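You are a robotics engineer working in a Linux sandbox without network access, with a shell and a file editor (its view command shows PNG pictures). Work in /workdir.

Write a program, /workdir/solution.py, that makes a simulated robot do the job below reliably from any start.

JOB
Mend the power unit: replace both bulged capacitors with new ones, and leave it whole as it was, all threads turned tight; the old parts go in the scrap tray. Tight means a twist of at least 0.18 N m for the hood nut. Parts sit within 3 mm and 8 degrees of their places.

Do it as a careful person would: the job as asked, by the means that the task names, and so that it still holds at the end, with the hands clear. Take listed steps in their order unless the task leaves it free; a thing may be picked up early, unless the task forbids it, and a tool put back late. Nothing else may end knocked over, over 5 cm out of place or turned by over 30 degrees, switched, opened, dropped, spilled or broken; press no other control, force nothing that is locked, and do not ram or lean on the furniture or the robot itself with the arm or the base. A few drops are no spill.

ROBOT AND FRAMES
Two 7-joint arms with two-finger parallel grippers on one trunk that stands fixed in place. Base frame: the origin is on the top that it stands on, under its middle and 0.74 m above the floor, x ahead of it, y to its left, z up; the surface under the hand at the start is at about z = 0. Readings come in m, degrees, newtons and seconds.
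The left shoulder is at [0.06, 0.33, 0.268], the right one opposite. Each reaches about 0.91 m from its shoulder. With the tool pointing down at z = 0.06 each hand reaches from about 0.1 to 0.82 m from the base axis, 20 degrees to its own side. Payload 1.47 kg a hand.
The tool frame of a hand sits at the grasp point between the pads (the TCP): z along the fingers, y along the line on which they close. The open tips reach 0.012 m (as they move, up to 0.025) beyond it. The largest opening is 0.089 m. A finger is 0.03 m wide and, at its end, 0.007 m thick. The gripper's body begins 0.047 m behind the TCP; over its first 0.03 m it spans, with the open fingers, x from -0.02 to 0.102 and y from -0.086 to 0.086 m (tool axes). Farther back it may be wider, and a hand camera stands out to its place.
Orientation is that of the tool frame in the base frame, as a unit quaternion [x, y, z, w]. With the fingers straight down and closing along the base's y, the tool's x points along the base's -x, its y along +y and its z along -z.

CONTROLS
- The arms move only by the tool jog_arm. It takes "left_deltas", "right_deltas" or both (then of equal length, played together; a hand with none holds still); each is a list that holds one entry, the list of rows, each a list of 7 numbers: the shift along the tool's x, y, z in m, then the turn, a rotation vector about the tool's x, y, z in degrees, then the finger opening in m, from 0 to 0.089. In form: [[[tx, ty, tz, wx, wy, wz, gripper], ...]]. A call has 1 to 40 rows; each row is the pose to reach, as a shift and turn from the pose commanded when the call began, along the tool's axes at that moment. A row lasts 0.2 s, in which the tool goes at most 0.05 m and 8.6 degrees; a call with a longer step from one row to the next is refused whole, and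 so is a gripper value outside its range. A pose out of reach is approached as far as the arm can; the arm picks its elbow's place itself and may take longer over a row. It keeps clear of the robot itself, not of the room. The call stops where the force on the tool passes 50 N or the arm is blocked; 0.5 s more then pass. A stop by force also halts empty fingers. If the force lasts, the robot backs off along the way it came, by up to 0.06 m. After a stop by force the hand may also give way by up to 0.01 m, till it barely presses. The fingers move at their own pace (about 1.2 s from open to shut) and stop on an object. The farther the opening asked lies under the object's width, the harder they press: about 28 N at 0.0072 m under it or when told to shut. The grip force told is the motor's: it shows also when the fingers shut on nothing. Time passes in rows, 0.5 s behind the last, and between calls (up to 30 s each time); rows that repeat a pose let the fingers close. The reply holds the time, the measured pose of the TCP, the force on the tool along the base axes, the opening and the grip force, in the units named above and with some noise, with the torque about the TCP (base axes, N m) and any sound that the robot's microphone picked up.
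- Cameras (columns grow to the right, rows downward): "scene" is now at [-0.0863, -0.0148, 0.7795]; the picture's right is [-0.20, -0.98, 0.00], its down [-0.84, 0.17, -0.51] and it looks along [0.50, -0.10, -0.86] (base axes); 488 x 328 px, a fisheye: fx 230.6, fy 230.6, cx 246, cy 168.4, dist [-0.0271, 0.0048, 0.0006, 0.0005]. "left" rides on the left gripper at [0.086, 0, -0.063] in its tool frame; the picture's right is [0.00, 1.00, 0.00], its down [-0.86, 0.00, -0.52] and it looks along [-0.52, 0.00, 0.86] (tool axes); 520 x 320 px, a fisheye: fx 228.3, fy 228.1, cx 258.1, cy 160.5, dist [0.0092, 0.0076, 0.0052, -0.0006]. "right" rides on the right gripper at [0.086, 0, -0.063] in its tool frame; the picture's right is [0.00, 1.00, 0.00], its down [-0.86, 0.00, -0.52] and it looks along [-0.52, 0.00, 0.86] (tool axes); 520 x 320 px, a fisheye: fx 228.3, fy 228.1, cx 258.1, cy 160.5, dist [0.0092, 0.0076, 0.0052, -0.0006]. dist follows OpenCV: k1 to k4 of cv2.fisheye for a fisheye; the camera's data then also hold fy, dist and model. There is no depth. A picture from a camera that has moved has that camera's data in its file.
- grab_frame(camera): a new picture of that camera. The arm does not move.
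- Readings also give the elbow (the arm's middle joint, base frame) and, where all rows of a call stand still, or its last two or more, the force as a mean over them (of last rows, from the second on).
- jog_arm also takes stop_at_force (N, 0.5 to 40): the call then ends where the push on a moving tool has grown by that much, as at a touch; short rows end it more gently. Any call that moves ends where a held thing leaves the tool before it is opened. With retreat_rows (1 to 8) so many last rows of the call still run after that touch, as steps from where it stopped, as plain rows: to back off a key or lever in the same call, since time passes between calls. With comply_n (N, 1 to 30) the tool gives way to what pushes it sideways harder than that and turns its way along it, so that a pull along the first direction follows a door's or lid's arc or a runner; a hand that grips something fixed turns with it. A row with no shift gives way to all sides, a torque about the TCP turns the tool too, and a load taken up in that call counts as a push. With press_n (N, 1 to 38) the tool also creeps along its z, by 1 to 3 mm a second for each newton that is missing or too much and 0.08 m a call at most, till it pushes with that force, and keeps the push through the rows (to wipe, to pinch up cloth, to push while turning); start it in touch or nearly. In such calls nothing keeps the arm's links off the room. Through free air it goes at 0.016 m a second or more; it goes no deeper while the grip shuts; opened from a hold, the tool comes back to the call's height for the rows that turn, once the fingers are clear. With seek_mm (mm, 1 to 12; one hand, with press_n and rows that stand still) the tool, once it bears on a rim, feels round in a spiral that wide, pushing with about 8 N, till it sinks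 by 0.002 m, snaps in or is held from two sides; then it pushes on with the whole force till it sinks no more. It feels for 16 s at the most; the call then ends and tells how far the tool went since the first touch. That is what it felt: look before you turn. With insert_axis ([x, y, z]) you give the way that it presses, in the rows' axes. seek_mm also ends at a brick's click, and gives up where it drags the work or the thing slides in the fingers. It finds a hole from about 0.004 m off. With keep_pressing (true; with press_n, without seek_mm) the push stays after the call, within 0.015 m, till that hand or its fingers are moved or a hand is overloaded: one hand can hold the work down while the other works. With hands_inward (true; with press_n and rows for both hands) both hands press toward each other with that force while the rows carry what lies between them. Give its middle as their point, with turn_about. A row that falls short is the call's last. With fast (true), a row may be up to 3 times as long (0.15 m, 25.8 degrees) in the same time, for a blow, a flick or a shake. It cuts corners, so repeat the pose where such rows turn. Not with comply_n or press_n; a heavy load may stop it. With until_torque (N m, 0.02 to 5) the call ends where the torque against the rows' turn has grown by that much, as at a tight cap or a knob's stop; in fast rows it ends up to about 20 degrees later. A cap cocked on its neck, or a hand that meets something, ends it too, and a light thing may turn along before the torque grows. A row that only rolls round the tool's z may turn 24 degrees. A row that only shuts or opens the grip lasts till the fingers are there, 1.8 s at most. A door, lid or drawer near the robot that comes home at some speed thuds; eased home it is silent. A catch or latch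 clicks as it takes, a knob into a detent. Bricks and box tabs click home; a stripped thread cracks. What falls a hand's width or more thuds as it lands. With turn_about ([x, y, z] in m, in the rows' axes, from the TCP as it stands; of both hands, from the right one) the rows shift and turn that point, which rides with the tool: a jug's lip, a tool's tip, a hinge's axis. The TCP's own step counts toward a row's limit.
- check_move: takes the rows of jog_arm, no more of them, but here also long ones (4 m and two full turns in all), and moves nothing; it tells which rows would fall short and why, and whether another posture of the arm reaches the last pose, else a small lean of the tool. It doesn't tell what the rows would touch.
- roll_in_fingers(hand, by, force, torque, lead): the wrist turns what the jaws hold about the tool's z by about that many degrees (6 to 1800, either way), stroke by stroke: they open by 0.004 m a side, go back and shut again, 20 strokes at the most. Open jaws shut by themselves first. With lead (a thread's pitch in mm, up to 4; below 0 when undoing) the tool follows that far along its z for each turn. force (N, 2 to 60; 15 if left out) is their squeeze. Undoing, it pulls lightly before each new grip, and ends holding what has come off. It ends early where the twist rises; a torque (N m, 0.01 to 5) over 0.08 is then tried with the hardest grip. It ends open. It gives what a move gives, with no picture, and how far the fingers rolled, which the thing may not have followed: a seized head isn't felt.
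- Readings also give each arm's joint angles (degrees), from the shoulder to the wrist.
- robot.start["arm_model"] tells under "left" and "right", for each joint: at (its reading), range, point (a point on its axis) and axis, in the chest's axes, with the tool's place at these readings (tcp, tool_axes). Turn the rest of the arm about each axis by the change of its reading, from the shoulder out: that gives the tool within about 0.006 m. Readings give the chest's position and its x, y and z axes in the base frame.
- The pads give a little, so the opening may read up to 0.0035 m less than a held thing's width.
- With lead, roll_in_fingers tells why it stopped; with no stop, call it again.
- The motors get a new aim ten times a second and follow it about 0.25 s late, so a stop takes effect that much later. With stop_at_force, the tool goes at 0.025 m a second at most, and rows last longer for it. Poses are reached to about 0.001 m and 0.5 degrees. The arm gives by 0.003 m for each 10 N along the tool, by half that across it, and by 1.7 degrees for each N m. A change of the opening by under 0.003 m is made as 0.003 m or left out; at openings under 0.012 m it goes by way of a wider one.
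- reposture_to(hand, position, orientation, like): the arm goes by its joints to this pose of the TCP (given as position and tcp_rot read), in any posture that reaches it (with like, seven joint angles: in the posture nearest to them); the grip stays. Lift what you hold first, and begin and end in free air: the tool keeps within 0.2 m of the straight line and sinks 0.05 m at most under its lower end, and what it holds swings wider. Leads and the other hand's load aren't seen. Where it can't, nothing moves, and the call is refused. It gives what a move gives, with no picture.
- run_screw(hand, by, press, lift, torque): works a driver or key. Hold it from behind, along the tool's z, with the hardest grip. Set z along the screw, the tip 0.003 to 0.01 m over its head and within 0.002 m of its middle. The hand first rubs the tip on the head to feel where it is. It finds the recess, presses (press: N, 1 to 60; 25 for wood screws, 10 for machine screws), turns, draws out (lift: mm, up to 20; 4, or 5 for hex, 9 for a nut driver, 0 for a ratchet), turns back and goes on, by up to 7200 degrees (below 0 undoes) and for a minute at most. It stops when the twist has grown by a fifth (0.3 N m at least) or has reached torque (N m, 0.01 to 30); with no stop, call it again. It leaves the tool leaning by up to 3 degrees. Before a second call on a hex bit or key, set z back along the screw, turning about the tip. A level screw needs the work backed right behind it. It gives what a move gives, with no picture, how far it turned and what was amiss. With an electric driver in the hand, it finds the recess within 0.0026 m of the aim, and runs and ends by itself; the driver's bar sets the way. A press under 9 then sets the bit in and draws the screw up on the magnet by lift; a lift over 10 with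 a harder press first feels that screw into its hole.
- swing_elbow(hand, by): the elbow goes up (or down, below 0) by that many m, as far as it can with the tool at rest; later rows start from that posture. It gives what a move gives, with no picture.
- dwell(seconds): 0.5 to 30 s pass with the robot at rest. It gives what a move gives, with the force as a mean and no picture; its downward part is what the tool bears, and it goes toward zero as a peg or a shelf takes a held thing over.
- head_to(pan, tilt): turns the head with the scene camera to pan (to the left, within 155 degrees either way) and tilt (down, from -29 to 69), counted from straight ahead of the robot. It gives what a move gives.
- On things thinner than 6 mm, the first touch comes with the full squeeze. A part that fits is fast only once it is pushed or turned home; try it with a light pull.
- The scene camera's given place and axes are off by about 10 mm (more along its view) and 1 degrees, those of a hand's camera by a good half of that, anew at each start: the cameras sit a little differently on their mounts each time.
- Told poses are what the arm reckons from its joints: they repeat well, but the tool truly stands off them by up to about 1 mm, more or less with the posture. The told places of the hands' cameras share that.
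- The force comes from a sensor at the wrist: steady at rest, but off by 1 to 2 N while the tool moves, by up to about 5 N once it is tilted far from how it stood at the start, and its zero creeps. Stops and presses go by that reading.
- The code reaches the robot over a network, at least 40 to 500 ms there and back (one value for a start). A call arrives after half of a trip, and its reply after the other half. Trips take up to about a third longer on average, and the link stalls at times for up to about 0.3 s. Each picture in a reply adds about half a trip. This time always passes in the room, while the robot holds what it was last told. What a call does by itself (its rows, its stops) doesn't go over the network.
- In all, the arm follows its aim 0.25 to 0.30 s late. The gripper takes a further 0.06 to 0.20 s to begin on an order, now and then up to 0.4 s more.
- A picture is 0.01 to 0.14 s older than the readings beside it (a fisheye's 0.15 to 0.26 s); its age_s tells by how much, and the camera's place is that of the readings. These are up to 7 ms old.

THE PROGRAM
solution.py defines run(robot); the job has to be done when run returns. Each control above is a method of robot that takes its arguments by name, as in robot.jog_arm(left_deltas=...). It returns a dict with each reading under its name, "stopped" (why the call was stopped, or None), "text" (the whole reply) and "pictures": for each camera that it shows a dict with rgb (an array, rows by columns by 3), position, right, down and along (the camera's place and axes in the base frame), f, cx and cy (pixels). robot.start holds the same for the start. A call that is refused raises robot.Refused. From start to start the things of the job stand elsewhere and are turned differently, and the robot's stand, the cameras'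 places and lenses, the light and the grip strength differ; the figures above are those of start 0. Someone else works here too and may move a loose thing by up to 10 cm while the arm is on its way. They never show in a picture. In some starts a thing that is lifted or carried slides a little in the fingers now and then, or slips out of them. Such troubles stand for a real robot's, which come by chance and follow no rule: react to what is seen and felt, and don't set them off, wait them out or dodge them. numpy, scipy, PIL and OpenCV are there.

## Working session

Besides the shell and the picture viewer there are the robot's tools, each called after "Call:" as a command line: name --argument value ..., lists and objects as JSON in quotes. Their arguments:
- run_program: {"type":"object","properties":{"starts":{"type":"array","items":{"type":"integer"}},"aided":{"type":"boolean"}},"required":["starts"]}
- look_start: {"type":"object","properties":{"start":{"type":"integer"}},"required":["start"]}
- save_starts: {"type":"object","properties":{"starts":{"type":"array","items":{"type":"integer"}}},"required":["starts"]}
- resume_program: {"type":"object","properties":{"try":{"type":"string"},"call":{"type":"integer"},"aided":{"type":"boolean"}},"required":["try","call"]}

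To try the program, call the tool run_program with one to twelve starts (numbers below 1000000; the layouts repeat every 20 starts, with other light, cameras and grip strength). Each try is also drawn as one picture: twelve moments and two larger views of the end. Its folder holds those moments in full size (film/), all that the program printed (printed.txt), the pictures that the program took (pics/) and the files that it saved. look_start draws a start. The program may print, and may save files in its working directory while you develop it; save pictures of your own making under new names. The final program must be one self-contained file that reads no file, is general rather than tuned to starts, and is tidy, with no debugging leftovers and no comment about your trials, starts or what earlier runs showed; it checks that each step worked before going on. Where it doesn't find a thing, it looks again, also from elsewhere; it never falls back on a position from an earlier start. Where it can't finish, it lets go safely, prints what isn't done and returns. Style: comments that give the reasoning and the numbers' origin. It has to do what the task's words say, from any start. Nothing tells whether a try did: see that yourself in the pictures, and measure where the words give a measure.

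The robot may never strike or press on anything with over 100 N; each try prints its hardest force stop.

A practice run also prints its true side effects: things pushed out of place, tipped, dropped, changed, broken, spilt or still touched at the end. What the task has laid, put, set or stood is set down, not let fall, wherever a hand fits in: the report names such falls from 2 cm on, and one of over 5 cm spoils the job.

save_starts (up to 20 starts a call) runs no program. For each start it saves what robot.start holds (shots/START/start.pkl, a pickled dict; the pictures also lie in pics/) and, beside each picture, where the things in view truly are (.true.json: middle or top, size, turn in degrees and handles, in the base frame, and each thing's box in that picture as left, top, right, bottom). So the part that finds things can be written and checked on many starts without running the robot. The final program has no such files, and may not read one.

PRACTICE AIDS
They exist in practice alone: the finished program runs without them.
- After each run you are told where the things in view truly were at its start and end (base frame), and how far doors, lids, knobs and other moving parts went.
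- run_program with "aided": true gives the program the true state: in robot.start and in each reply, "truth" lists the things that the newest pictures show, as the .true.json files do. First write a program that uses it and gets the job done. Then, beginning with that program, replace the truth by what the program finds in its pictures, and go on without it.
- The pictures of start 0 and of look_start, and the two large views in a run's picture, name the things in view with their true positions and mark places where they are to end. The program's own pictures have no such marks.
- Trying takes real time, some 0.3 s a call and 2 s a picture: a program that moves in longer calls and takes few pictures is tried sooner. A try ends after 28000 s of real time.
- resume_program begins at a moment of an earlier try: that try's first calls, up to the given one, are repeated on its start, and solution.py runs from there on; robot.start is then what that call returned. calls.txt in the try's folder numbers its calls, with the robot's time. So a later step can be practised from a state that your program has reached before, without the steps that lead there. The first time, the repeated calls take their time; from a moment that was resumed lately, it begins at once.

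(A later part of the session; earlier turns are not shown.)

```bash
cd /workdir; sed -n 420,830p src/s5_job.py
```

```text
        self.load = None
        self.arm.fingers(opening)
        self.arm.go(raised(self.arm.aim, rise))
        return pose

    def lean_down(self, stances, blocks, opening, shifts=(0,), home=np.inf):
        """Sets the load down at the first of the stances that the hand has room and reach for.

        It is let go at the first of the shifts where it sinks to within home; returns its pose, or None."""
        arm = self.arm
        for stance in stances:
            route = [Stance(at_height(stance.p, TRAVEL_Z), stance.yaw), raised(stance, 0.07)]
            if room_for(stance, opening, blocks) > 0.001 and arm.reaches(*route, stance):
                break
        else:
            return None
        self.travel(route[0])
        arm.go(route[1])
        pose = None
        for shift in shifts:
            goal = stance._replace(p=stance.p + turn('z', stance.yaw) @ [shift, 0, 0])
            arm.descend(raised(goal, 0.012), exact=True)
            if self.lower(goal) < home:
                self.note('stood', stance.yaw, arm.pose.p[2] - goal.p[2], shift)
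                pose = self.release(opening, 0.03)
                break
            self.note('rim', stance.yaw, arm.pose.p[2] - goal.p[2], shift)
        arm.go(raised(goal, 0.07), route[0])
        return pose

    def let_go(self):
        """After trouble: sets the load down, where it came from if it can, and lifts the hand clear."""
        arm = self.arm

        def carry_back():
            if arm.holding and self.haven and not arm.lift(max(arm.aim.p[2] + 0.005, 0.185)):
                self.travel(raised(stance_for(self.held, *self.haven), 0.014), over=0.185)

        def set_down():
            if arm.holding:
                arm.feel(arm.aim._replace(p=at_height(arm.aim.p, 0.02)), 4, stride=0.003)

        def open_and_rise():
            if self.load:
                self.loose[self.load], self.load = arm.pose @ self.held, None
            if arm.opening == 0:
                arm.fingers(min(arm.width + 0.010, 0.089))
            if arm.aim.p[2] < TRAVEL_Z:
                arm.go(arm.aim._replace(p=at_height(arm.aim.p, TRAVEL_Z)))
            if tilted(arm.aim):
                arm.go(Stance(arm.aim.p, arm.aim.yaw))

        for stage in (carry_back, set_down, open_and_rise):
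            try:
                stage()
            except (Trouble, self.robot.Refused) as trouble:
                print(f'letting go: {trouble}')

    def free_spot(self, wish, half_x, half_y):
        """The bare place nearest to wish (a level pose on the mat) with room for a rectangle.

        Just off the mat, its edge would be in the fingers' way."""
        blocks = self.blocks()
        steps = sorted(((x, y) for x in np.arange(-0.09, 0.061, 0.005) for y in np.arange(-0.09, 0.091, 0.005)),
                       key=lambda step: np.hypot(*step))
        spots = [Pose(wish.p + self.site.R @ [x, y, 0], wish.R) for x, y in steps]
        spots = [spot for spot in spots if self.on_mat(spot.p, -0.01) == self.on_mat(spot.p, 0.035)
                 and apart(self.within_reach(spot.p), spot.p) < 0.001]
        for yaw in (90, 180):
            view = self.look_at(wish.p, self.site.yaw + yaw, 0.22)
            for spot in spots:
                if clearance(spot(rectangle(half_x, half_y, 0)), blocks) > 0 and plain(view, spot, half_x, half_y):
                    return spot
        raise Trouble('there is no room to lay a part down')

    # ------------------------------------------------------------------------ nuts, hood and bar

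    def take_off(self, part):
        """Moves a part from the unit, or from where it fell, to a bare place on the mat."""
        arm = self.arm
        spot = self.site @ level(part.rest, MAT_Z, 90)                  # turned across the unit's row
        pose = self.known_pose(part)
        if part.name in self.loose:
            # It may stay where it fell if it lies clear; a nut, only beyond the hood's place.
            pose = self.loose[part.name] = self.locate(part, pose)[0]
            in_the_way = part.shape is NUT and self.site.local(pose.p)[1] <= part.rest[1] - 0.01
            if self.lies_clear(part, pose) and not in_the_way:
                return
        try:                                                            # unless the part itself hides the place
            if self.seated(part, pose) or clearance(spot(lattice(*part.room)).reshape(-1, 3), part.blocks(pose)) > 0.02:
                spot = self.free_spot(spot, *part.room)
        except Trouble:
            for nut in NUTS if part is HOOD_PART else []:               # someone may have moved one there
                self.take_off(nut)
            raise
        if part.shape is NUT and self.seated(part, pose):
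            self.unscrew(part)
        else:
            self.pick(part, *self.locate(part, pose))
        clear = STUD_Z + 0.004 + part.height + self.held.p[2] + part.shape.size * (arm.pose @ self.held).slant
        if arm.lift(max(clear, arm.aim.p[2] + 0.005)):
            raise Trouble(f'the {part.name} does not come off')
        if part.shape is NUT:                                           # whichever way up it is
            yaw = self.side_yaw(spot.p)
            stance = stance_for(self.held, spot.p + [0, 0, part.height], yaw, 0.0)
        else:
            yaw = arm.easy_yaw(spot.p, spot.yaw - yaw_in_hand(self.held))
            stance = stance_for(self.held, spot.p + [0, 0, part.height], yaw)
        self.travel(raised(stance, 0.014), over=max(TRAVEL_Z, clear + 0.01))
        self.lower(stance, MAT_Z + 0.004)
        self.note('laid', part.name, arm.pose.p[2] - stance.p[2])
        self.loose[part.name] = self.release(part.opening)

    def seat_stance(self, shape, seat):
        """Where the hand is when its load sits on the seat, which is given in the unit's frame."""
        goal = self.unit @ seat
        yaw = self.side_yaw(goal.p) if shape is NUT else self.arm.easy_yaw(goal.p, goal.yaw - yaw_in_hand(self.held))
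        return stance_for(self.held, goal.p, yaw)

    def aim_load(self, shape, seat, entry):
        """Takes a new picture of the load just over its seat; returns the stance in which it would be home.

        entry: how far above the seat it first meets its sockets or studs."""
        self.arm.go(raised(self.seat_stance(shape, seat), entry + 0.006))
        view = self.look()
        self.recheck(shape, view)
        if shape is not HOOD:                                           # the hood hides the unit
            self.check_unit(view)
        return self.seat_stance(shape, seat)

    def mate(self, shape, seat, entry):
        """Brings the load down on the studs."""
        arm = self.arm
        for _ in range(4):
            stance = self.aim_load(shape, seat, entry)
            arm.go(raised(stance, entry + 0.003), exact=True)
            if self.push_home(stance, entry):
                return
            if arm.lift(stance.p[2] + entry + 0.006):
                break
        raise Trouble(f'the {self.load} does not go on')

    def push_home(self, stance, entry):
        """Down till the load is stopped; then a yielding push lets chamfers guide it.

        If it does not sink even so, it bears on a rim, and feels round for the hole."""
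        arm = self.arm
        touch = self.lower(stance)
        self.note('touch', (arm.pose.p - stance.p) * 1000, arm.force)
        home = SEATED + max(touch - entry, 0)                           # an early touch: it hangs lower than known
        for first in (True, False):
            left = arm.pose.p[2] - stance.p[2]
            if left > home and (first or left < touch - 0.005):
                arm.press(6, 2.0, comply_n=1)
                self.note('pushed', (arm.pose.p - stance.p) * 1000, arm.force)
            elif left > home:
                arm.press(6, 0.4, seek_mm=3)
                self.note('sought', (arm.pose.p - stance.p) * 1000, arm.force)
        return arm.pose.p[2] - stance.p[2] < home

    def upside_down(self):
        """Whether the flat nut in the fingers has its collar up."""
        view = self.look()
        collar = collar_shows(view, fit([view], NUT, view.tool @ self.held).pose)
        self.note('collar', collar)
        return collar > 1.3                                             # 0.4 to 0.8 without, 2.5 with

    def tip_over(self, nut):
        """Turns the held nut by nearly a quarter, from its face to its rim or from there upright.

        At a lean of 72 degrees and 22 mm up, the fingertips and the motor just clear the mat."""
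        arm = self.arm
        if stands(arm.pose @ self.held):                                # 72 degrees would not do: start from -10
            pose = self.loose[nut.name] = self.release(nut.opening, 0.025)
            stance = Stance(pose.p + turn('z', arm.aim.yaw) @ [-0.005, 0, 0.0155], arm.aim.yaw, -10.0)
            arm.go(raised(stance, 0.025), exact=True)
            self.grip(nut.name, pose @ Pose([0, 0, -DISC_H], turn('x', 180)), stance, nut.width)
        arm.go(arm.aim._replace(p=at_height(arm.aim.p, TRAVEL_Z)))
        spot = self.free_spot(self.site @ level([-0.03, 0.21], MAT_Z, 0), 0.04, 0.04)   # the hood has left it
        stances = [stance_for(self.held, spot.p, arm.easy_yaw(spot.p, yaw), 72.0)
                   for yaw in (90, 75, 105, 60, 120, 135, 150)]
        stances = [stance._replace(p=at_height(stance.p, MAT_Z + 0.022)) for stance in stances]
        pose = self.lean_down(stances, self.blocks(), 0.036)
        if not pose:
            raise Trouble(f'there is no room to tip the {nut.name} over')
        self.loose[nut.name] = pose

    def take_upright(self, part):
        """Picks a loose part up, the right way up."""
        for _ in range(7):
            pose, view = self.locate(part, self.loose[part.name])
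            self.loose[part.name] = pose
            if not self.lies_clear(part, pose):
                self.take_off(part)
                continue
            self.pick(part, pose, view)
            if part.shape is not NUT or stands(pose) and not self.upside_down():
                self.haven = pose.p, self.arm.aim.yaw
                return
            self.tip_over(part)
        raise Trouble(f'the {part.name} cannot be turned upright')

    def put_back(self, part):
        """Sets a part on the studs again, the same way round as it was."""
        if not self.lies_clear(part, self.loose[part.name]):            # an earlier try lost it on the way
            if self.is_back(part):
                return
            if not self.lies_clear(part, self.loose[part.name]):
                self.take_off(part)
        self.sight_unit()
        self.take_upright(part)
        seat = part.seat @ Pose([0, 0, THREAD * (part.shape is NUT)])   # a loose nut rests on the start of the thread
        entry = STUD_Z + part.height - seat.p[2]
        above = raised(self.seat_stance(part.shape, seat), entry + 0.014)
        self.travel(above, over=max(above.p[2], TRAVEL_Z + 0.005))
        self.mate(part.shape, seat, entry)
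        self.loose[part.name] = self.release(part.opening, 0.04)
        if not self.is_back(part):
            raise Trouble(f'the {part.name} is not in its place')

    def is_back(self, part):
        """Looks where the part is; if on its seat, it no longer counts as loose."""
        pose, _ = self.locate(part, self.loose[part.name])
        self.note('back', part.name, (self.unit.local(pose.p) - part.seat.p) * 1000, wrap(pose.yaw - self.unit.yaw, 180))
        self.loose[part.name] = pose
        if not self.seated(part, pose):
            return False
        del self.loose[part.name]
        if part is HOOD_PART:
            self.hood_seat = level(self.unit.local(pose.p), HOOD_Z, wrap(pose.yaw - self.unit.yaw, 180))
        return True

    def straddle(self, nut):
        """Brings the open fingers down round the nut on its stud; returns the grasp point."""
        arm = self.arm
        above = self.unit(nut.seat.p) + [0, 0, 0.045]
        self.travel(Stance(above, self.side_yaw(above)), nut.opening)
        self.check_unit(self.look())
        self.loose[nut.name] = self.unit @ nut.seat                     # so that it is looked for after any trouble
        stance = Stance(self.unit(nut.seat.p) + [0, 0, nut.above], arm.aim.yaw)
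        arm.go(raised(stance, 0.024), exact=True)
        if arm.feel(stance, 7):
            raise Trouble('the fingers met something on the way down')
        return stance.p

    def wind_up(self, point, way):
        """Rows that open, roll back and shut on the nut, and the stance where the stroke ends.

        way is 1 to undo and -1 to do up; the stroke follows the thread's lead."""
        arm = self.arm
        start = Stance(point, arm.middle_yaw(point) - way * STROKE / 2)
        end = Stance(point + [0, 0, way * STROKE / 360 * PITCH], start.yaw + way * STROKE)
        arm.holding = None
        return [(arm.aim, 0.034)] + arm.line(arm.aim, start, 0.034) + [(start, 0)], end

    def unscrew(self, nut):
        """Turns the nut off stroke by stroke, till a light pull finds it free; ends holding it."""
        arm = self.arm
        point = self.straddle(nut)
        for stroke in range(14):
            risen = stroke * STROKE / 360 * PITCH
            rows, end = self.wind_up(point + [0, 0, min(risen, THREAD - 0.0005)], 1)
            if arm.play(rows + arm.line(rows[-1][0], end, 0)) or abs(arm.width - nut.width) > 0.004:
                raise Trouble('the nut is not in the fingers')
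            if risen > THREAD - PITCH:
                arm.holding, self.load, self.haven = nut.width, nut.name, None
                self.held = Pose([0, 0, nut.above], DOWN)
                if not arm.feel(raised(end, 0.006), 5, stride=0.0015):
                    return
        raise Trouble('the nut does not come free')

    def run_down(self, nut):
        """Turns the nut on stroke by stroke; returns whether it came tight."""
        arm = self.arm
        point = self.straddle(nut) + [0, 0, 0.001]
        zero = arm.torque[2]
        for _ in range(14):
            rows, end = self.wind_up(point, -1)
            if arm.play(rows) or abs(arm.width - nut.width) > 0.004:
                raise Trouble('the nut is not in the fingers')
            stopped = arm.play(arm.line(arm.aim, end, 0), until_torque=0.1)
            self.note('stroke', arm.aim.yaw - end.yaw, arm.force, arm.torque)
            if stopped and arm.aim.yaw - end.yaw > 45 and self.twist_home(zero) > TIGHT:
                return True
        return False

    def twist_home(self, zero):
        """Turns a seated nut on; returns the twist that three readings have reached.

        A stop lets the wrist spring back, so it goes in small steps without one.  The reading
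        jitters, and swells and fades as the pads ride over the knurl; they slip at about
        0.4 N m, which spares the thread."""
        arm, twists = self.arm, [0, 0, 0]
        for _ in range(20):
            arm.play([(arm.aim._replace(yaw=arm.aim.yaw - 3), 0)] * 3)
            twists.append(arm.torque[2] - zero)
            if sorted(twists)[-3] > TIGHT + 0.04:
                break
        self.note('twists', zero, twists[3:])
        return sorted(twists)[-3]

    def tighten(self, nut):
        """A crossed thread is tight too, so the fingertips then feel whether the nut is down."""
        arm = self.arm
        if nut.name in self.loose:
            self.put_back(nut)
        tight = self.run_down(nut)
        del self.loose[nut.name]
        down = arm.aim._replace(p=at_height(arm.aim.p, HOOD_Z + NUT_H + REACH_OF_TIPS))
        arm.fingers(nut.opening)
        arm.go(raised(down, 0.010))
        arm.fingers(0.014)
        proud = self.lower(down)
        self.note('proud', proud * 1000)
        arm.go(raised(down, 0.025))
        if not tight or proud > THREAD / 2:
            self.take_off(nut)
            raise Trouble(f'the {nut.name} did not run true on its thread')

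    # ------------------------------------------------------------------------ loose capacitors

    def cap_in(self, views, point, reach):
        """The capacitor that best explains the views near the point, with its top the right way."""
        floors = [TRAY_FLOOR_Z] if self.in_tray(point) else [z for z in self.floors(point, 0.02) if z <= MAT_Z]
        floors += [HOLDER_Z] * over(point, holder_blocks(self.holder), 0.012)
        states = [(floor + CAP_R, turns) for floor in floors for turns in LYING_GROUPS]
        states += [(HOLDER_Z + CAP_H / 2, STANDING_TURNS), (floors[0] + CAP_H / 2, UPENDED_TURNS)]
        rough = [search(view, CAP, at_height(point, z), reach, turns)[0].pose for z, turns in states for view in views]
        match = best_of(fit(views, CAP, pose, rise=0.006, tilt=8) for pose in rough)
        cap = match.pose
        if stands(cap):
            return match
        # One end may lie up on something.
        across = np.cross(cap.R[:, 2], [0, 0, 1])
        turns = [Rotation.from_rotvec(across * angle, degrees=True).as_matrix() @ cap.R for angle in (-14, 14, -28, 28)]
        rough = [search(view, CAP, at_height(cap.p, floors[0] + CAP_R + abs(R[2, 2]) * CAP_H / 2), 0.008, [R])[0].pose
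                 for R in turns for view in views]
        match = best_of([match] + [fit(views, CAP, pose, rise=0.006, tilt=8) for pose in rough])
        cap = match.pose
        self.note('free', match.quality, cap.p * 1000, cap.R[:, 2])
        if abs(cap.R[2, 2]) < np.sin(np.radians(10)):
            # A smaller slope cannot be told from above, and nothing here is thin enough to cause it.
            floors = [floor for floor in floors if floor > 0 or not self.on_mat(cap.p, -0.004)]
            floor = min(floors, key=lambda floor: abs(floor + CAP_R - cap.p[2]))
            flat = lying(heading(cap.R[:, 2]), -heading(cap.R[2]))
            cap = fit(views, CAP, Pose(at_height(cap.p, floor + CAP_R), flat)).pose
        ends = [pins_show(views, cap, end) for end in (-1, 1)]
        self.note('pins', ends)
        if ends[1] > ends[0]:
            cap = fit(views, CAP, cap @ Pose(R=turn('x', 180))).pose
        return match._replace(pose=cap)

    def cap_guesses(self, view, place):
        """What might be loose capacitors in a view, the likeliest first."""
        some_lying = [lying(towards, roll) for towards in range(0, 180, 15) for roll in (0, 60, -60, 180)]
        states = [(MAT_Z + CAP_R, some_lying, sum(LYING_GROUPS, [])),   # height, then turns: rough and fine
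                  (HOLDER_Z + CAP_H / 2, STANDING_TURNS[::3], STANDING_TURNS),
                  (MAT_Z + CAP_H / 2, UPENDED_TURNS[::3], UPENDED_TURNS)]
        # Seen end on, one in the holder shows too few edges for the scan.
        holes = [self.holder([0, y, CAP_H / 2]) for y in HOLES]
        poses = [search(view, CAP, hole, 0.008, STANDING_TURNS)[0].pose for hole in holes if view.shows(hole)]
        for z, rough, fine in states:
            hits = [match.pose for match in scan(view, CAP, at_height(place, z), 0.15, rough)]
            hits = [pose for pose in hits if self.could_be_loose(view, pose)][:8]
            poses += hits + [search(view, CAP, pose.p, 0.008, fine)[0].pose for pose in hits]
        guesses, found = [fit([view], CAP, pose, rise=0.003, tilt=5) for pose in poses], []
        for match in sorted(guesses, key=lambda match: -match.evidence):
            if match.quality > 0.45 and all(apart(match.pose.p, other.pose.p) > 0.022 for other in found):
                found.append(match)
        return found

    def could_be_loose(self, view, cap):
        """Leaves out the dark fingers, the unit, the robot's trunk and what is out of reach, as the leaflet is."""
        sight = view.tool.local(cap.p) - self.mount.p
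        return -sight[0] < 0.72 * sight[2] and not self.over_unit(cap.p) and np.hypot(*cap.p[:2]) > 0.13 \
            and apart(self.within_reach(cap.p), cap.p) < 0.05

    def is_bulged(self, views, cap):
        """Lying stripe up, an old one hides its stains from above; so its top is looked at as well."""
        verdict = looks_bulged(views, cap)
        if verdict is not False or stands(cap):
            return verdict
        towards = heading(cap.R[:, 2])
        view = self.look_at(cap.p + turn('z', towards) @ [0.09, 0, 0], self.arm.easy_yaw(cap.p, towards + 180), 0.125)
        flat = Pose(cap.p, lying(towards))                              # a domed top makes the fit slope falsely
        self.note('top', stained([view], cap), stained([view], flat))
        return max(stained([view], cap), stained([view], flat)) > STAINED

    def loose_caps(self, bulged):
        """Looks further and further round; yields each find with a close view of it."""
        def order(cap):
            """First what looks the right kind, outside the tray; then what was last handled, or else stands ready."""
            unlike = looks_bulged([view], cap) != bulged
            later = apart(cap.p, near) if 'capacitor' in self.loose else not self.in_holder(cap, 0.008)
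            return unlike, self.in_tray(cap.p), later

        self.locate_tray()
        view, tried = self.locate_holder(), []
        near = at_height(self.loose.get('capacitor', self.holder).p, HOLDER_Z)
        for count, place in enumerate(self.places_round(near)):
            if count or apart(place, self.holder.p) > 0.02:
                view = self.look_at(place, z=0.16)
            # What is in the tray stays there, unless it is a new one.
            guesses = [guess for guess in self.cap_guesses(view, place) if not self.in_tray(guess.pose.p)
                       or not bulged and guess.quality > 0.6 and looks_bulged([view], guess.pose) is False]
            self.note('guesses', [(round(g.quality, 2), round(g.evidence), np.round(g.pose.p * 1000), looks_bulged([view], g.pose)) for g in guesses])
            for guess in sorted(guesses, key=lambda guess: order(guess.pose))[:3]:
                if all(apart(point, guess.pose.p) > 0.01 for point in tried):
                    tried.append(guess.pose.p)
                    # Two close views at right angles give the whole pose, but one may be against the light.
                    views = [self.look_at(guess.pose.p, self.side_yaw(guess.pose.p) + more, 0.125) for more in (90, 0)]
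```

```bash
cd /workdir; cat src/s4_hand.py; cat src/hooks.py; cat src/d_drop.py src/d_t.py
```

```text
# ---------------------------------------------------------------------------- room for the hand

# Something in the way, as an upright block: its level pose (with the height of its top) and its
# half size, to which a radius may be added all round.
Block = namedtuple('Block', 'top half_x half_y radius', defaults=(0.0,))

# What stands on the circuit board: x, y and height of the top, then the size of its block.
FIXTURES = [(0.0455, -0.045, 0.051, 0.0075, 0.035),                     # heat sink
            (0.043, 0.055, 0.051, 0.008, 0.020), (0.042, 0.054, 0.044, 0.012, 0.014),       # transformer
            (-0.046, 0.010, 0.038, 0, 0, 0.004), (-0.046, -0.080, 0.038, 0, 0, 0.004),      # small parts
            (-0.046, -0.022, 0.030, 0.004, 0.010), *[(0, y, STUD_Z, 0, 0, 0.005) for y in STUDS]]
CAP_BODY = np.vstack([circle(CAP_R, z, count=16) for z in (-CAP_H / 2, 0, CAP_H / 2)])
CAP_HULL = np.vstack([CAP_BODY, circle(0.005, -CAP_H / 2 - PIN_H, count=6)])


@lru_cache(maxsize=None)
def gripper_points(opening):
    """Points on the fingers, between them and on the gripper's body, in the tool frame."""
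    points = []
    for up in (0, 0.005, 0.010, 0.015, 0.025, 0.035, 0.045, 0.06):     # above the fingertips
        points += [[x, y, REACH_OF_TIPS - up] for x in (-0.015, -0.011, -0.007, 0, 0.007, 0.011, 0.015)
                   for y in np.linspace(-1, 1, 15) * (opening / 2 + finger_thickness(up, x))]
    wide = 0.0415 + opening / 2                                         # 0.086 when fully open
    points += [[x, y, -0.047] for x in np.linspace(-0.02, 0.102, 14) for y in np.linspace(-wide, wide, 14)]
    # Further back: the camera on one side, the motor's round housing on the other.
    points += [[x, y, z] for x in (0.11, -0.04) for y in np.linspace(-0.04, 0.04, 9) for z in (-0.077, -0.11, -0.15)]
    return np.array(points)


def clearance(points, blocks):
    """The least distance of the points from the blocks; below zero if one is inside."""
    least = np.inf
    for block in blocks:
        local = block.top.local(points)
        out = np.abs(local[:, :2]) - [block.half_x, block.half_y]
        beside = np.hypot(*np.maximum(out, 0).T) + np.minimum(out.max(1), 0) - block.radius
        least = min(least, np.maximum(beside, local[:, 2]).min())
    return least


def over(point, blocks, margin):
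    return bool(clearance(np.array([at_height(point, 0)]), blocks) < margin)


def cap_block(cap):
    """A capacitor with its pins, standing or lying."""
    middle = cap([0, 0, -PIN_H / 2])
    top = cap.p[2] + abs(cap.R[2, 2]) * CAP_H / 2 + cap.slant * CAP_R
    return Block(level(middle, top, heading(cap.R[:, 2])), max(CAP_R, cap.slant * (CAP_H + PIN_H) / 2), CAP_R)


def tray_blocks(tray):
    return [Block(tray @ Pose([side * 0.046, 0, 0]), 0.002, 0.065) for side in (-1, 1)] + \
           [Block(tray @ Pose([0, side * 0.063, 0]), 0.048, 0.002) for side in (-1, 1)]


def unit_blocks(unit, sockets):
    """The open unit: its base first, then what stands on it, with capacitors in those sockets."""
    sizes = [(0, 0, BOARD_Z - 0.002, 0.069, 0.122), *FIXTURES, *[(0, y, BOARD_Z + CAP_H, 0, 0, CAP_R) for y in sockets]]
    return [Block(unit @ Pose(size[:3]), *size[3:]) for size in sizes]


def hood_blocks(hood):
    return [Block(hood, 0.063, 0.114), Block(hood @ Pose([0, 0, HANDLE_H]), 0.008, 0.035)]


def bar_blocks(bar):
    return [Block(bar, 0.008, 0.107)]


def nut_blocks(nut):
    return [Block(Pose(nut.p + [0, 0, NUT_R * nut.slant]), 0, 0, NUT_R)]


def holder_blocks(holder):
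    return [Block(holder, 0.018, 0.053)]


def mat_block(site):
    return Block(site @ Pose([0, 0, MAT_Z]), MAT_FRONT, MAT_SIDE)


def leaflet_blocks(site):
    """It leans back by 34 degrees: three steps."""
    return [Block(site @ Pose([LEAFLET_X + back + 0.1, 0, top]), 0.1, 0.2)
            for back, top in ((0, 0.07), (0.045, 0.14), (0.09, 0.28))]


def stance_for(held, point, yaw, lean=None):
    """The stance at that yaw which has a held part's origin at point; without a lean, upright."""
    if lean is None:
        lean = np.degrees(np.arctan2(held.R[0, 2], -held.R[2, 2]))
        lean = lean if abs(lean) > 0.7 else 0.0
    return Stance(point - tool_pose(Stance(np.zeros(3), yaw, lean))(held.p), yaw, lean)


def yaw_in_hand(held):
    """By how much the upright part's yaw exceeds the tool's."""
    return (tool_pose(stance_for(held, np.zeros(3), 0.0)) @ held).yaw


def hovering(stance, cap):
    """The stance with the fingertips 10 mm higher than the capacitor."""
    return stance._replace(p=at_height(stance.p, cap_block(cap).top.p[2] + 0.010 + REACH_OF_TIPS))


def resting_height(cap):
    """Of a capacitor's middle over its lowest point."""
    return -(CAP_HULL @ cap.R[2]).min()


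# Openings for a capacitor's 25 mm, with the hand's offset to one side: the more play the better.
CAP_OPENINGS = ((0.037, 0), (0.034, 0.0025), (0.034, -0.0025), (0.029, 0))


def side_grasps(cap, yaw, lean, shifts):
    """(stance, opening) pairs that take a lying capacitor across its body, the roomiest first.

    The lowest corner of the fingertips stays 1.5 mm above what the capacitor lies on."""
    tool = tool_pose(Stance(np.zeros(3), yaw, lean)).R
    floor = cap.p[2] - CAP_R * cap.slant - abs(cap.R[2, 2]) * CAP_H / 2
    lowest = floor + 0.0015 - REACH_OF_TIPS * tool[2, 2] + 0.015 * abs(tool[2, 0])
    for opening, aside in CAP_OPENINGS:
        for shift in shifts:
            middle = cap([0, 0, shift]) + aside * tool[:, 1]
            depth = max((middle[2] - lowest) / tool[2, 2], 0.013)
            yield Stance(middle - depth * tool[:, 2], yaw, lean), opening


def any_grasps(cap, square):
    """The like for a capacitor in any pose, even by one end or somewhat off the square yaw.

    The pads must cover 12 mm of its length; the more they do and the squarer, the better."""
    rings = cap(np.array([circle(CAP_R, z, count=16) for z in np.linspace(-CAP_H / 2, CAP_H / 2, 21)]))
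    holds = []
    for yaw in square + np.array([0, 8, -8, 16, -16, 30, -30, 45, -45, 65, -65, 90]):
        for along in np.linspace(-0.024, 0.024, 9):
            for tips in np.linspace(-0.010, 0.010, 5):                  # over its middle
                tool = tool_pose(Stance(cap.p + turn('z', yaw) @ [along, 0, tips + REACH_OF_TIPS], yaw))
                x, y, z = tool.local(rings).T
                pinched = np.count_nonzero((np.abs(x.mean(0)) < 0.015) & (z.mean(0) < REACH_OF_TIPS - 0.003))
                if pinched >= 6:
                    across = y[(np.abs(x) < 0.017) & (z < REACH_OF_TIPS)]
                    width, middle = np.ptp(across), tool([0, (across.max() + across.min()) / 2, 0])
                    holds.append((2000 * width + 100 * abs(along) - pinched, width, Stance(middle, yaw), tool.R[:, 1]))
    holds.sort(key=lambda hold: hold[0])
    return [(stance._replace(p=stance.p + aside * side), opening) for opening, aside in CAP_OPENINGS
            for _, width, stance, side in holds if width < min(opening - 2 * abs(aside) - 0.002, 2 * CAP_R + 0.006)]


def room_for(stance, opening, blocks, enough=0.003):
    """Round the hand; more than enough is no better."""
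    return min(clearance(tool_pose(stance)(gripper_points(opening)), blocks), enough)


def roomiest(grasps, blocks):
    """The first of the grasps with the most room: (room, stance, opening)."""
    best = -np.inf, None, None
    for stance, opening in grasps:
        room = room_for(stance, opening, blocks)
        if room > best[0]:
            best = room, stance, opening
        if room == 0.003:
            break
    return best


class BoardMap:
    """What one view shows of the circuit board, by square millimetres.

    strange is 1 where something grey hides it, and 0 where a known part or a finger does.  Where
    it is orange it is only slightly below 0, since a leak's stain has the same colour."""

    def __init__(self, view, unit, parts):
        self.unit, self.eye = unit, unit.local(view.eye.p)
        x, y = np.meshgrid(np.arange(-56, 57) / 1000, np.arange(-106, 107) / 1000)
        board = unit(np.dstack([x, y, 0 * x + BOARD_Z]))
        bare = view.shows(board).astype(np.float32)
        for part in parts:
            top = part.top(np.vstack([circle(part.radius + 0.001, 0, count=12) + corner
                                      for corner in rectangle(part.half_x, part.half_y, 0)]))
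            bare *= 1 - self.hidden_by(np.vstack([top, top * [1, 1, 0] + [0, 0, BOARD_Z]]))
        red, _, blue = cv2.split(cv2.GaussianBlur(view.colours(board), (0, 0), 0.7))
        warmth = (red - blue) / (red + blue + 10)
        grey = np.clip(4 - 6 * warmth / np.percentile(warmth, 70), 0, 1).astype(np.float32)
        grey = cv2.morphologyEx(grey * bare, cv2.MORPH_OPEN, np.ones((2, 2)))
        self.strange = 1.2 * grey - 0.2 * bare

    def cells(self, points):
        """Where on the board the points appear."""
        rays = self.unit.local(points) - self.eye
        return np.float32((self.eye + rays * (BOARD_Z - self.eye[2]) / rays[..., 2:])[..., :2] * 1000 + [56, 106])

    def hidden_by(self, points):
        mask = np.zeros((213, 113), np.uint8)
        cv2.fillConvexPoly(mask, np.rint(cv2.convexHull(self.cells(points)) * 16).astype(np.int32), 255, cv2.LINE_AA, 4)
        return mask / np.float32(255)


def stray_cap(views, unit, blocks):
    """The pose, clear of the unit's blocks, in which a capacitor hides most of what is strange.

    Also returns how much that is, in square millimetres a view."""
    maps = [BoardMap(view, unit, blocks[1:]) for view in views]
    spots = unit(np.concatenate([lattice(0.064, 0.114) + [0, 0, BOARD_Z + z] for z in (0.0125, 0.02, 0.028, 0.038)]))
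    votes = sum(cv2.remap(cv2.GaussianBlur(m.strange, (0, 0), 8), m.cells(spots), None, cv2.INTER_LINEAR) for m in maps)
    middle = spots.reshape(-1, 3)[votes.argmax()]

    def pose(x):
        return Pose(middle + x[:3] / 1000, turn('z', 3 * x[3]) @ turn('y', 3 * x[4]))

    def cost(x):
        # It tends to lie low, and the parts' blocks are up to 3 mm too generous.
        hull = pose(x)(CAP_HULL)
        overlap = max(BOARD_Z - hull[:, 2].min(), -0.003 - clearance(hull, blocks[1:]), 0)
        height = hull[:, 2].mean() - BOARD_Z - CAP_R
        return 5e4 * overlap + 3e3 * height - np.mean([(m.hidden_by(hull) * m.strange).sum() for m in maps])

    def descend(x):
        simplex = x + np.vstack([np.zeros(5), 4 * np.eye(5)])
        return minimize(cost, x, method='Nelder-Mead', options={'initial_simplex': simplex, 'xatol': 0.3, 'fatol': 2})

    starts = [np.array([0, 0, 0, yaw / 3, tilt / 3]) for yaw in range(0, 360, 30) for tilt in (20, 45, 70, 90, 135)]
    best = descend(min(map(descend, sorted(starts, key=cost)[:8]), key=lambda result: result.fun).x)
    return pose(best.x), -best.fun


# ---------------------------------------------------------------------------- DEV HOOKS
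import sys, pickle, base64, zlib, traceback, time
np.set_printoptions(suppress=True, linewidth=250, precision=2)
def _f(x):
    if isinstance(x, (float, np.floating)): return f'{x:.4g}' if abs(x) < 0.1 else f'{x:.2f}'
    if isinstance(x, dict): return '{' + ', '.join(f'{k}: {_f(v)}' for k, v in x.items()) + '}'
    if isinstance(x, (list, tuple)): return '(' + ', '.join(_f(v) for v in x) + ')'
    return str(x)
class Spy:
    def __init__(s, robot, n0=0):
        s._r, s.start, s.Refused, s.n, s.t, s.truth, s.seen = robot, robot.start, robot.Refused, n0, 0, None, {}
    def __getattr__(s, name):
        def call(**kw):
            r = getattr(s._r, name)(**kw); s.n += 1
            s.t = r.get('time_s', s.t)
            assert s.t < CAP_T, 'time cap'
            if r.get('truth'): s.truth = r['truth']
            side = 'right' if 'right_deltas' in kw else 'left'
            opt = {k: v for k, v in kw.items() if not k.endswith('deltas')}
            extra = [l for l in r['text'].split('\n') if not l.startswith(('left_', 'right_', 'time_s', 'chest', 'head pan', 'stopped', 'taken', 'truth'))]
            if name == 'check_move': print(f'  [{s.n}] check', r['text'][:150].replace('\n', ' '))
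            elif name == 'grab_frame': print(f'  [{s.n}] t={s.t} pic')
            else:
                R = Rotation.from_quat(r[side + '_tcp_rot']).as_matrix()
                rows = len(kw[side + '_deltas'][0]) if side + '_deltas' in kw else ''
                print(f"  [{s.n}] t={s.t} {side[0]}{rows} {opt or ''} p={np.round(np.array(r[side+'_position'])*1000,1)} yaw={heading(R[:,1])-90:.1f} lean={np.degrees(np.arctan2(R[2,0],-R[2,2])):.1f} F={r[side+'_contact_force']} Tz={r[side+'_wrist_torque'][2]} w={r[side+'_gripper_width']} q={np.round(r[side+'_joint angles']).astype(int)} {'STOP ' + str(r['stopped'])[:90] if r['stopped'] else ''}", *[e[:160] for e in extra])
            sys.stdout.flush()
            return r
        return call
Job.note = lambda self, *w: print('*', *[_f(x) for x in w])
_look, _views = Job.look, []
def _spied_look(self):
    v = _look(self)
    _views.append(dict(n=self.robot.n, tool=(v.tool.p, v.tool.R), mount=(self.mount.p, self.mount.R), truth=self.robot.truth,
                       unit=self.unit and (self.unit.p, self.unit.R), w=self.arm.width))
    pickle.dump(_views, open('views.pkl', 'wb'))
    return v
Job.look = _spied_look
def _pack(x):
    if isinstance(x, Pose): return ('@P', x.p.tolist(), x.R.tolist())
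    if isinstance(x, Stance): return ('@S', x.p.tolist(), float(x.yaw), float(x.lean))
    if isinstance(x, np.ndarray): return ('@A', x.tolist())
    if isinstance(x, np.generic): return x.item()
    if isinstance(x, dict): return {k: _pack(v) for k, v in x.items()}
    if isinstance(x, list): return [_pack(v) for v in x]
    if isinstance(x, tuple): return ('@T', [_pack(v) for v in x])
    return x
def _unpack(x):
    if isinstance(x, tuple) and x and x[0] == '@P': return Pose(x[1], np.array(x[2]))
    if isinstance(x, tuple) and x and x[0] == '@S': return Stance(np.array(x[1]), x[2], x[3])
    if isinstance(x, tuple) and x and x[0] == '@A': return np.array(x[1])
    if isinstance(x, tuple) and x and x[0] == '@T': return tuple(_unpack(v) for v in x[1])
    if isinstance(x, dict): return {k: _unpack(v) for k, v in x.items()}
    if isinstance(x, list): return [_unpack(v) for v in x]
    return x
def checkpoint(job, k):
    st = dict(step=k, n=job.robot.n, job=_pack({a: b for a, b in job.__dict__.items() if a not in ('robot', 'arm')}),
              arm=_pack({a: getattr(job.arm, a) for a in ('aim', 'opening', 'holding')}))
    open('states.txt', 'a').write(repr(st) + '\n')
def restore(robot, st):
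    job = Job.__new__(Job); job.robot = robot; job.arm = Arm(robot, 'left')
    job.__dict__.update(_unpack(st['job'])); job.arm.__dict__.update(_unpack(st['arm']))
    return job
STATE, TRIES, CAP_T = None, 8, 2200
def dev_run(robot, body):
    out = sys.stdout; sys.stdout = open('log.txt', 'w'); msg = 'END ok'
    print('*', __import__('os').getcwd())
    spy = Spy(robot, STATE['n'] if STATE else 0)
    try:
        body(restore(spy, STATE) if STATE else Job(spy))
    except Exception as e:
        traceback.print_exc(file=sys.stdout); msg = f'END {type(e).__name__} {e}'[:200]
    print(msg, spy.t); sys.stdout.close(); sys.stdout = out
    print(msg, spy.t, [l.strip()[:70] for l in open('log.txt') if l[0] not in ' *=ETD<\n'][:6])
START = int(__import__('os').getcwd().split('start')[-1]) if 'start' in __import__('os').getcwd() else -1
def do_steps(job, which=range(99)):
    for k, (name, step, *args) in enumerate(job.steps()):
        if k not in which or STATE and k < STATE['step']: continue
        print('==', k, name, job.robot.t); checkpoint(job, k)
        job.attempt(step, *args, tries=TRIES)
    checkpoint(job, 99)
def get(job):
    if not job.fish_out(): job.retrieve()
def body(job):
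    do_steps(job, range(7))
    arm = job.arm
    rng = np.random.default_rng(START)
    k = START % 2
    if k: job.remove_cap(0)
    y = job.bulged[k]; job.pull(y)
    for trial in range(20):
        if job.robot.t > 800: break
        if trial == 0:
            arm.go(Stance(job.unit([0, y, rng.uniform(0.09, 0.15)]), arm.aim.yaw))
        else:
            p = job.unit([rng.uniform(-0.025, 0.035), np.clip(y + rng.normal(0, 0.035), -0.09, 0.09), 0.135])
            job.travel(Stance(p, arm.easy_yaw(p, rng.uniform(0, 360))), over=0.145)
        print('== DROP', trial, job.robot.t, job.unit.local(arm.pose.p) * 1000)
        arm.fingers(0.04); job.let_go()
        checkpoint(job, 100 + trial)
        job.attempt(get, job, tries=3)
    print('== SCRAP', job.robot.t)
    job.scrap(); job.note('gained', job.tray_gained())
def run(robot): dev_run(robot, body)
def probe(job, nut, way, n, step):
    arm = job.arm
    point = job.straddle(nut)
    st = Stance(point, arm.middle_yaw(point) - way * 100)
    arm.play([(arm.aim, 0.034)] + arm.line(arm.aim, st, 0.034) + [(st, 0)])
    T = [arm.torque[2]]
    for k in range(n):
        arm.play([(arm.aim._replace(yaw=arm.aim.yaw + way * step), 0)] * 3); T.append(arm.torque[2])
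    job.note('PROBE', nut.name, way, np.array(T))
def clear(job):
    job.arm.fingers(0.04); job.arm.go(raised(job.arm.aim, 0.04))
def body(job):
    do_steps(job, [0, 1])
    arm = job.arm
    for nut in NUTS:
        probe(job, nut, 1, 16, 1.5)
        arm.play(arm.line(arm.aim, Stance(arm.aim.p + [0, 0, 0.0005], arm.aim.yaw + 170), 0)); clear(job)
        job.note('RAN', job.run_down(nut))
        D = []
        for k in range(5):
            arm.read(job.robot._r.dwell(seconds=0.5)); D.append(arm.torque[2])
        job.note('DWELL', np.array(D)); clear(job)
        if nut is NUTS[0]:
            probe(job, nut, 1, 16, 1.5)
        else:
            probe(job, nut, -1, 24, 1.5); clear(job); probe(job, nut, 1, 20, 1.5)
        clear(job)
def run(robot): dev_run(robot, body)
```

```bash
cd /workdir; ls runs/041_start241; cat runs/041_start241/printed.txt; sed -n 20,75p runs/041_start241/calls.txt | cut -c1-220; ls dev
```

```text
calls.txt
film
film.png
pics
printed.txt
solution.py
take off: the part slipped out of the fingers
take off: the fingers met something on the way down
take off: the fingers met something on the way down
take off: the fingers met something on the way down
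take off: the fingers met something on the way down
take off: the fingers met something on the way down
take off: the fingers met something on the way down
take off: the fingers met something on the way down
Stopped: the fingers met something on the way down.  Not done: take the left nut off, take the right nut off, take the hood off, take the clamp bar off, tell the bulged capacitors, scrap bulged capacitor 1, scrap bulged capacitor 2, fit new capacitor 1, fit new capacitor 2, put the clamp bar back, put the hood back, put the left nut back, put the right nut back, tighten the left nut, tighten the right nut, withdraw the hand.
20 38.8 s jog_arm
21 43.9 s jog_arm
22 51.0 s jog_arm
23 57.9 s jog_arm
24 64.8 s jog_arm
25 71.7 s jog_arm
26 78.8 s jog_arm
27 85.9 s jog_arm
28 92.8 s jog_arm
29 94.3 s jog_arm
30 95.3 s jog_arm
31 97.8 s jog_arm
32 98.9 s jog_arm
33 103.2 s jog_arm
34 103.3 s grab_frame
35 104.8 s jog_arm
36 104.9 s grab_frame
37 107.9 s jog_arm
38 108.1 s grab_frame
39 110.1 s jog_arm
40 110.3 s grab_frame
41 112.3 s jog_arm
42 112.4 s grab_frame
43 115.0 s jog_arm
44 115.2 s grab_frame
45 116.8 s jog_arm
46 117.0 s grab_frame
47 122.8 s jog_arm
48 125.9 s jog_arm
49 126.0 s grab_frame
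50 127.8 s jog_arm
51 128.8 s jog_arm
52 129.9 s jog_arm
53 131.4 s jog_arm
54 132.7 s jog_arm
55 135.2 s jog_arm
56 135.3 s grab_frame
57 138.0 s jog_arm
58 138.1 s grab_frame
59 139.7 s jog_arm
60 139.9 s grab_frame
61 147.0 s jog_arm
62 147.1 s grab_frame
63 149.1 s jog_arm
64 149.3 s grab_frame
65 151.9 s jog_arm
66 152.1 s grab_frame
67 153.6 s jog_arm
68 153.8 s grab_frame
69 155.2 s jog_arm
70 158.3 s jog_arm
71 158.5 s grab_frame
72 160.2 s jog_arm
73 161.3 s jog_arm
74 162.3 s jog_arm
75 163.9 s jog_arm
brown.pkl
c1.py
c2.py
c3.py
c4.py
c5.py
c6.py
c7.py
c8.py
c9.py
cal.pkl
capstats.py
e1.py
e10.py
e2.py
e3.py
e4.py
e5.py
e6.py
e7.py
e8.py
e9.py
ed.py
f1.py
f2.py
f3.py
f4.py
f5.py
f6.py
f7.py
g.py
g1.py
g10.py
g11.py
g12.py
g13.py
g2.py
g3.py
g4.py
g5.py
g6.py
g7.py
g8.py
g9.py
inside.py
lg.sh
lib0.py
lib1.py
list.py
m1.py
m2.py
m3.py
matestats.py
mk.sh
mont.py
off.py
plugq.py
pv.py
shift.py
show.sh
slips.py
stray.pkl
stray.py
t1.py
t10.py
t11.py
t2.py
t3.py
t4.py
t5.py
t6.py
t7.py
t8.py
t9.py
track.py
vis0.py
vis1.py
```

```bash
cd /workdir; cat src/s1_base.py; cat src/s3_arm.py
```

```text
"""Mend the power unit: swap its two bulged capacitors for the spares and close it again.

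The left hand does the work and its camera does the seeing.  Lengths are in m, angles in
degrees, forces in N.  Sizes of parts were measured in rectified pictures and by touch.
"""
from collections import namedtuple
from contextlib import suppress
from functools import lru_cache
from typing import Callable, NamedTuple

import cv2
import numpy as np
from scipy.optimize import least_squares, minimize
from scipy.spatial.transform import Rotation

# ---------------------------------------------------------------------------- the parts

MAT_Z = 0.008                    # top of the job board; the table round it is at 0
BASE_Z = 0.025                   # rim of the unit's base
BOARD_Z = 0.026                  # circuit board, on which the capacitors and the hood stand
BAR_Z = 0.075                    # top of the clamp bar in its place
HOOD_Z = 0.077                   # top of the hood in its place
STUD_Z = 0.092                   # tips of the two studs
HOLDER_Z = 0.024                 # top of the wooden holder for spares
TRAY_Z, TRAY_FLOOR_Z = 0.032, 0.012
MAT_FRONT, MAT_SIDE = 0.19, 0.36 # the mat's edges, from the unit's middle
BENCH_END = 0.6                  # so far to the left of the unit's middle; a rack stands just beyond
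LEAFLET_X = 0.14                 # the leaflet's foot is this far behind the unit's middle
STUDS = (0.098, -0.098)          # along the unit from its middle, like the sockets
SOCKETS = (-0.066, -0.022, 0.022, 0.066)
HOLES = (-0.035, 0.035)          # along the holder from its middle
CAP_R, CAP_H, PIN_H = 0.0125, 0.040, 0.007
STRIPE = 27.5                    # the pale polarity stripe spans this angle to either side
NUT_R, NUT_H, PITCH = 0.013, 0.013, 0.001
DISC_H = 0.010                   # of a nut's knurled disc; the rest of its height is a collar below
BAR_H, HOOD_H, HANDLE_H = 0.008, 0.051, 0.020
REACH_OF_TIPS = 0.025            # of the fingers beyond the grasp point, at the openings used here


def finger_thickness(up, x):
    """Of a finger, that far up from its tip and x from its middle: a plate, a block behind it, then links."""
    block = 0.0145 if abs(x) < 0.008 else 0.007
    return np.interp(up, [0.008, 0.010, 0.035, 0.045, 0.06], [0.007, block, block, 0.025, 0.040])


# ---------------------------------------------------------------------------- geometry

def turn(axis, degrees):
    return Rotation.from_euler(axis, degrees, degrees=True).as_matrix()


def wrap(degrees, period=360):
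    return (degrees + period / 2) % period - period / 2


def heading(vector):
    return np.degrees(np.arctan2(vector[1], vector[0]))


def apart(a, b):
    """Distance on the level."""
    return np.hypot(a[0] - b[0], a[1] - b[1])


def at_height(point, z):
    return np.array([point[0], point[1], z])


class Pose:
    """A place and an orientation; calling it takes local points to the outer frame."""

    def __init__(self, p=(0, 0, 0), R=np.eye(3)):
        self.p, self.R = np.array(p, float), R

    def __call__(self, points):
        return self.p + np.asarray(points, float) @ self.R.T

    def __matmul__(self, other):
        return Pose(self(other.p), self.R @ other.R)

    def local(self, points):
        return (np.asarray(points, float) - self.p) @ self.R

    def inverse(self):
        return Pose(-self.p @ self.R, self.R.T)

    def nudged(self, step):
        """Shifted by step[:3] in the outer frame, turned by step[3:] about its own axes."""
        return Pose(self.p + step[:3], self.R @ Rotation.from_rotvec(step[3:], degrees=True).as_matrix())

    @property
    def yaw(self):
        return heading(self.R[:, 0])

    @property
    def slant(self):
        """The sine of its z's angle from the upright."""
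        return np.hypot(*self.R[:2, 2])


def level(point, z, yaw):
    return Pose(at_height(point, z), turn('z', yaw))


def turned_to(pose, yaw):
    """Turned about its own z, which is taken to be near upright."""
    return pose @ Pose(R=turn('z', yaw - pose.yaw))

# ---------------------------------------------------------------------------- moving

class Trouble(Exception):
    """A step did not work; it may be worth another try."""


class Dropped(Trouble):
    """What the fingers held is no longer between them."""


class FellShort(Trouble):
    """The arm does not reach the goal."""


class Moved(Trouble):
    """The unit is not where it was."""


# Where the tool is: at yaw 0 the camera is on the robot's side; a positive lean tips the camera's
# side up, a bank tips the hand sideways.  The yaw is never wrapped, for the wrist cannot turn all
# the way round.
Stance = namedtuple('Stance', 'p yaw lean bank', defaults=(0.0, 0.0))
DOWN = np.diag([-1.0, 1.0, -1.0])
SHOULDERS = {'left': np.array([0.06, 0.33, 0.268]), 'right': np.array([0.06, -0.33, 0.268])}
WRIST_RANGE = 150.0              # of the last joint's 175: nearer its end the elbow swings away


def tool_pose(stance):
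    return Pose(stance.p, turn('ZYX', stance[1:]) @ DOWN)


def stance_of(tool, near_yaw):
    yaw, lean, bank = Rotation.from_matrix(tool.R @ DOWN).as_euler('ZYX', degrees=True)
    return Stance(tool.p, near_yaw + wrap(yaw - near_yaw), lean, bank)


def tilted(*stances):
    return any(stance.lean or stance.bank for stance in stances)


def raised(stance, by):
    return stance._replace(p=stance.p + [0, 0, by])


def backed(stance, by):
    """Along the fingers."""
    return stance._replace(p=tool_pose(stance)([0, 0, -by]))


def angle_between(a, b):
    """At the most, on the way from one stance to the other."""
    return np.hypot(abs(a.yaw - b.yaw) + abs(a.bank - b.bank), a.lean - b.lean)


def between(a, b, share):
    return Stance(*(u + share * (v - u) for u, v in zip(a, b)))


class Arm:
    """One arm, moved along straight lines between stances."""

    def __init__(self, robot, side):
        self.robot, self.side = robot, side
        self.shoulder = SHOULDERS[side]
        self.heard = ''          # the sounds since this was last emptied
        self.read(robot.start)
        # Yaws are counted so that the wrist is in the middle with the camera away from the shoulder.
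        self.aim = Stance(*stance_of(self.pose, self.joints[6] + heading(self.pose.p - self.shoulder) + 180)[:2])
        self.opening = min(self.width, 0.089)
        self.holding = None      # width of the thing in the fingers

    def read(self, reply):
        def reading(name):
            return np.array(reply[f'{self.side}_{name}'], float)

        self.pose = Pose(reading('position'), Rotation.from_quat(reading('tcp_rot')).as_matrix())
        self.force, self.torque = reading('contact_force'), reading('wrist_torque')
        self.width, self.joints = float(reading('gripper_width')), reading('joint angles')
        self.heard += ''.join(line for line in reply['text'].splitlines() if line.startswith('heard'))

    def middle_yaw(self, point):
        """The yaw at which the left wrist would be in the middle of its range above point."""
        swing = wrap(heading(point - self.shoulder) - heading(self.aim.p - self.shoulder))
        return self.aim.yaw - self.joints[6] + swing

    def easy_yaw(self, point, yaw, period=360, spread=WRIST_RANGE):
        """The like of yaw that is nearest the middle of the wrist's range, or as near as it goes."""
        middle = self.middle_yaw(point)
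        return middle + np.clip(wrap(yaw - middle, period), -spread, spread)

    def deltas(self, rows):
        """jog_arm's argument for (stance, opening) rows."""
        start, table = tool_pose(self.aim), []
        for stance, opening in rows:
            step = start.inverse() @ tool_pose(stance)
            spin = Rotation.from_matrix(step.R).as_rotvec(degrees=True)
            if not tilted(stance, self.aim):                            # a plain roll may pass 180
                spin = [0, 0, self.aim.yaw - stance.yaw]
            table.append([float(value) for value in (*step.p, *spin, opening)])
        return {f'{self.side}_deltas': [table]}

    def line(self, start, goal, opening, stride=0.045):
        """Rows from start to goal, each within jog_arm's limits."""
        length, angle = np.linalg.norm(goal.p - start.p), angle_between(start, goal)
        twist = 23.9 if not tilted(start, goal) and length < 1e-5 * angle else 8.4      # a plain roll may be faster
        count = int(np.ceil(max(length / stride, angle / twist, 1) - 1e-9))
        return [(between(start, goal, k / count), opening) for k in range(1, count)] + [(goal, opening)]

    def play(self, rows, **options):
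        """Runs the rows; returns whether they were stopped on the way."""
        while rows:
            # A turn with a tilt is written as one rotation vector, so it has to stay under 180.
            count = next((k for k, (stance, _) in enumerate(rows[:40])
                          if k and tilted(stance, self.aim) and angle_between(stance, self.aim) > 170), 40)
            batch, rows = rows[:count], rows[count:]
            reply = self.robot.jog_arm(**self.deltas(batch), **options)
            self.read(reply)
            if reply['stopped']:
                path = [(self.aim, self.opening)] + batch
                passed = [(between(a, b, share), opening) for (a, _), (b, opening) in zip(path, path[1:])
                          for share in np.linspace(0, 1, 21)]
                self.aim, self.opening = min(passed, key=lambda row: np.hypot(*self.error(row[0]) * [1000, 1]))
            else:
                self.aim, self.opening = batch[-1]
            if self.holding and self.opening == 0 and self.width < self.holding - 0.006:
                self.holding = None
                raise Dropped('the part slipped out of the fingers')
            if reply['stopped']:
                return True
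        return False

    def error(self, stance):
        """How far the tool is from the stance: (m, degrees)."""
        spin = Rotation.from_matrix(self.pose.R.T @ tool_pose(stance).R).magnitude()
        return np.array([np.linalg.norm(self.pose.p - stance.p), np.degrees(spin)])

    def go(self, *stances, opening=None, exact=False):
        """Through free air by way of the stances.  exact: correct even half a millimetre."""
        opening = self.opening if opening is None else opening
        goal, rows = stances[-1], []
        for start, end in zip((self.aim,) + stances, stances):
            rows += self.line(start, end, opening, 0.03 if self.holding else 0.045)
        if self.play(rows + rows[-1:]):                                 # the last row twice, to come to rest
            raise Trouble('the hand was stopped on its way')
        distance, angle = self.error(goal)
        if distance > 0.0015 or angle > 0.8:
            self.aim = stance_of(self.pose, goal.yaw)
            if distance > 0.012 or angle > 5:
                raise FellShort('the hand fell short of its goal')
        elif exact and distance > 0.0005:
            # The joints' play adds to a short move, so only part of the error is made up.
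            self.aim = goal._replace(p=goal.p + 0.6 * (self.pose.p - goal.p))
        else:
            return
        self.play(self.line(self.aim, goal, opening) + [(goal, opening)])

    def feel(self, goal, force, stride=0.005):
        """Slowly to the goal; returns whether a push of that force ended the move first."""
        return self.play(self.line(self.aim, goal, self.opening, stride), stop_at_force=force)

    def descend(self, goal, exact=False):
        """Down to where the way should be free, slowly enough to stop if it is not."""
        if self.feel(goal, 8):
            raise Trouble('something is in the way')
        if exact:
            self.go(goal, exact=True)

    def lift(self, z):
        """Straight up; returns whether the load is caught.  A pull of 13 N would tip the unit."""
        goal = self.aim._replace(p=at_height(self.aim.p, z))
        caught = self.feel(goal, 10 + np.clip(self.force[2], 0, 20))    # a push that is left eases first
        if not caught and self.error(goal)[0] > 0.0015:
            self.go(goal)
        return caught

    def press(self, force, seconds, **options):
        """Pushes along the tool with a steady force."""
        self.play([(self.aim, self.opening)] * round(seconds / 0.2), press_n=force, **options)
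        self.aim = Stance(*stance_of(self.pose, self.aim.yaw)[:2], *self.aim[2:])

    def fingers(self, opening):
        self.holding = None
        self.play([(self.aim, opening)])

    def straighten(self):
        """Puts the elbow back on top, the tool ending where it is; it may stray by some cm."""
        swing = heading(self.aim.p - self.shoulder)
        orientation = Rotation.from_matrix(tool_pose(self.aim).R).as_quat().tolist()
        joints = [-float(swing), 0, 0, 135, 0, 55, float(wrap(self.aim.yaw - swing - 180))]
        try:
            self.read(self.robot.reposture_to(hand=self.side, position=self.aim.p.tolist(), orientation=orientation,
                                              like=joints))
        except self.robot.Refused:
            print('the elbow stays as it is')

    def reaches(self, *stances):
        """Whether the arm can go by way of the stances without falling short."""
        rows = [(between(start, end, share), self.opening)
                for start, end in zip((self.aim,) + stances, stances) for share in (0.25, 0.5, 0.75, 1)]
        return 'every row is in reach' in self.robot.check_move(**self.deltas(rows))['text']
```

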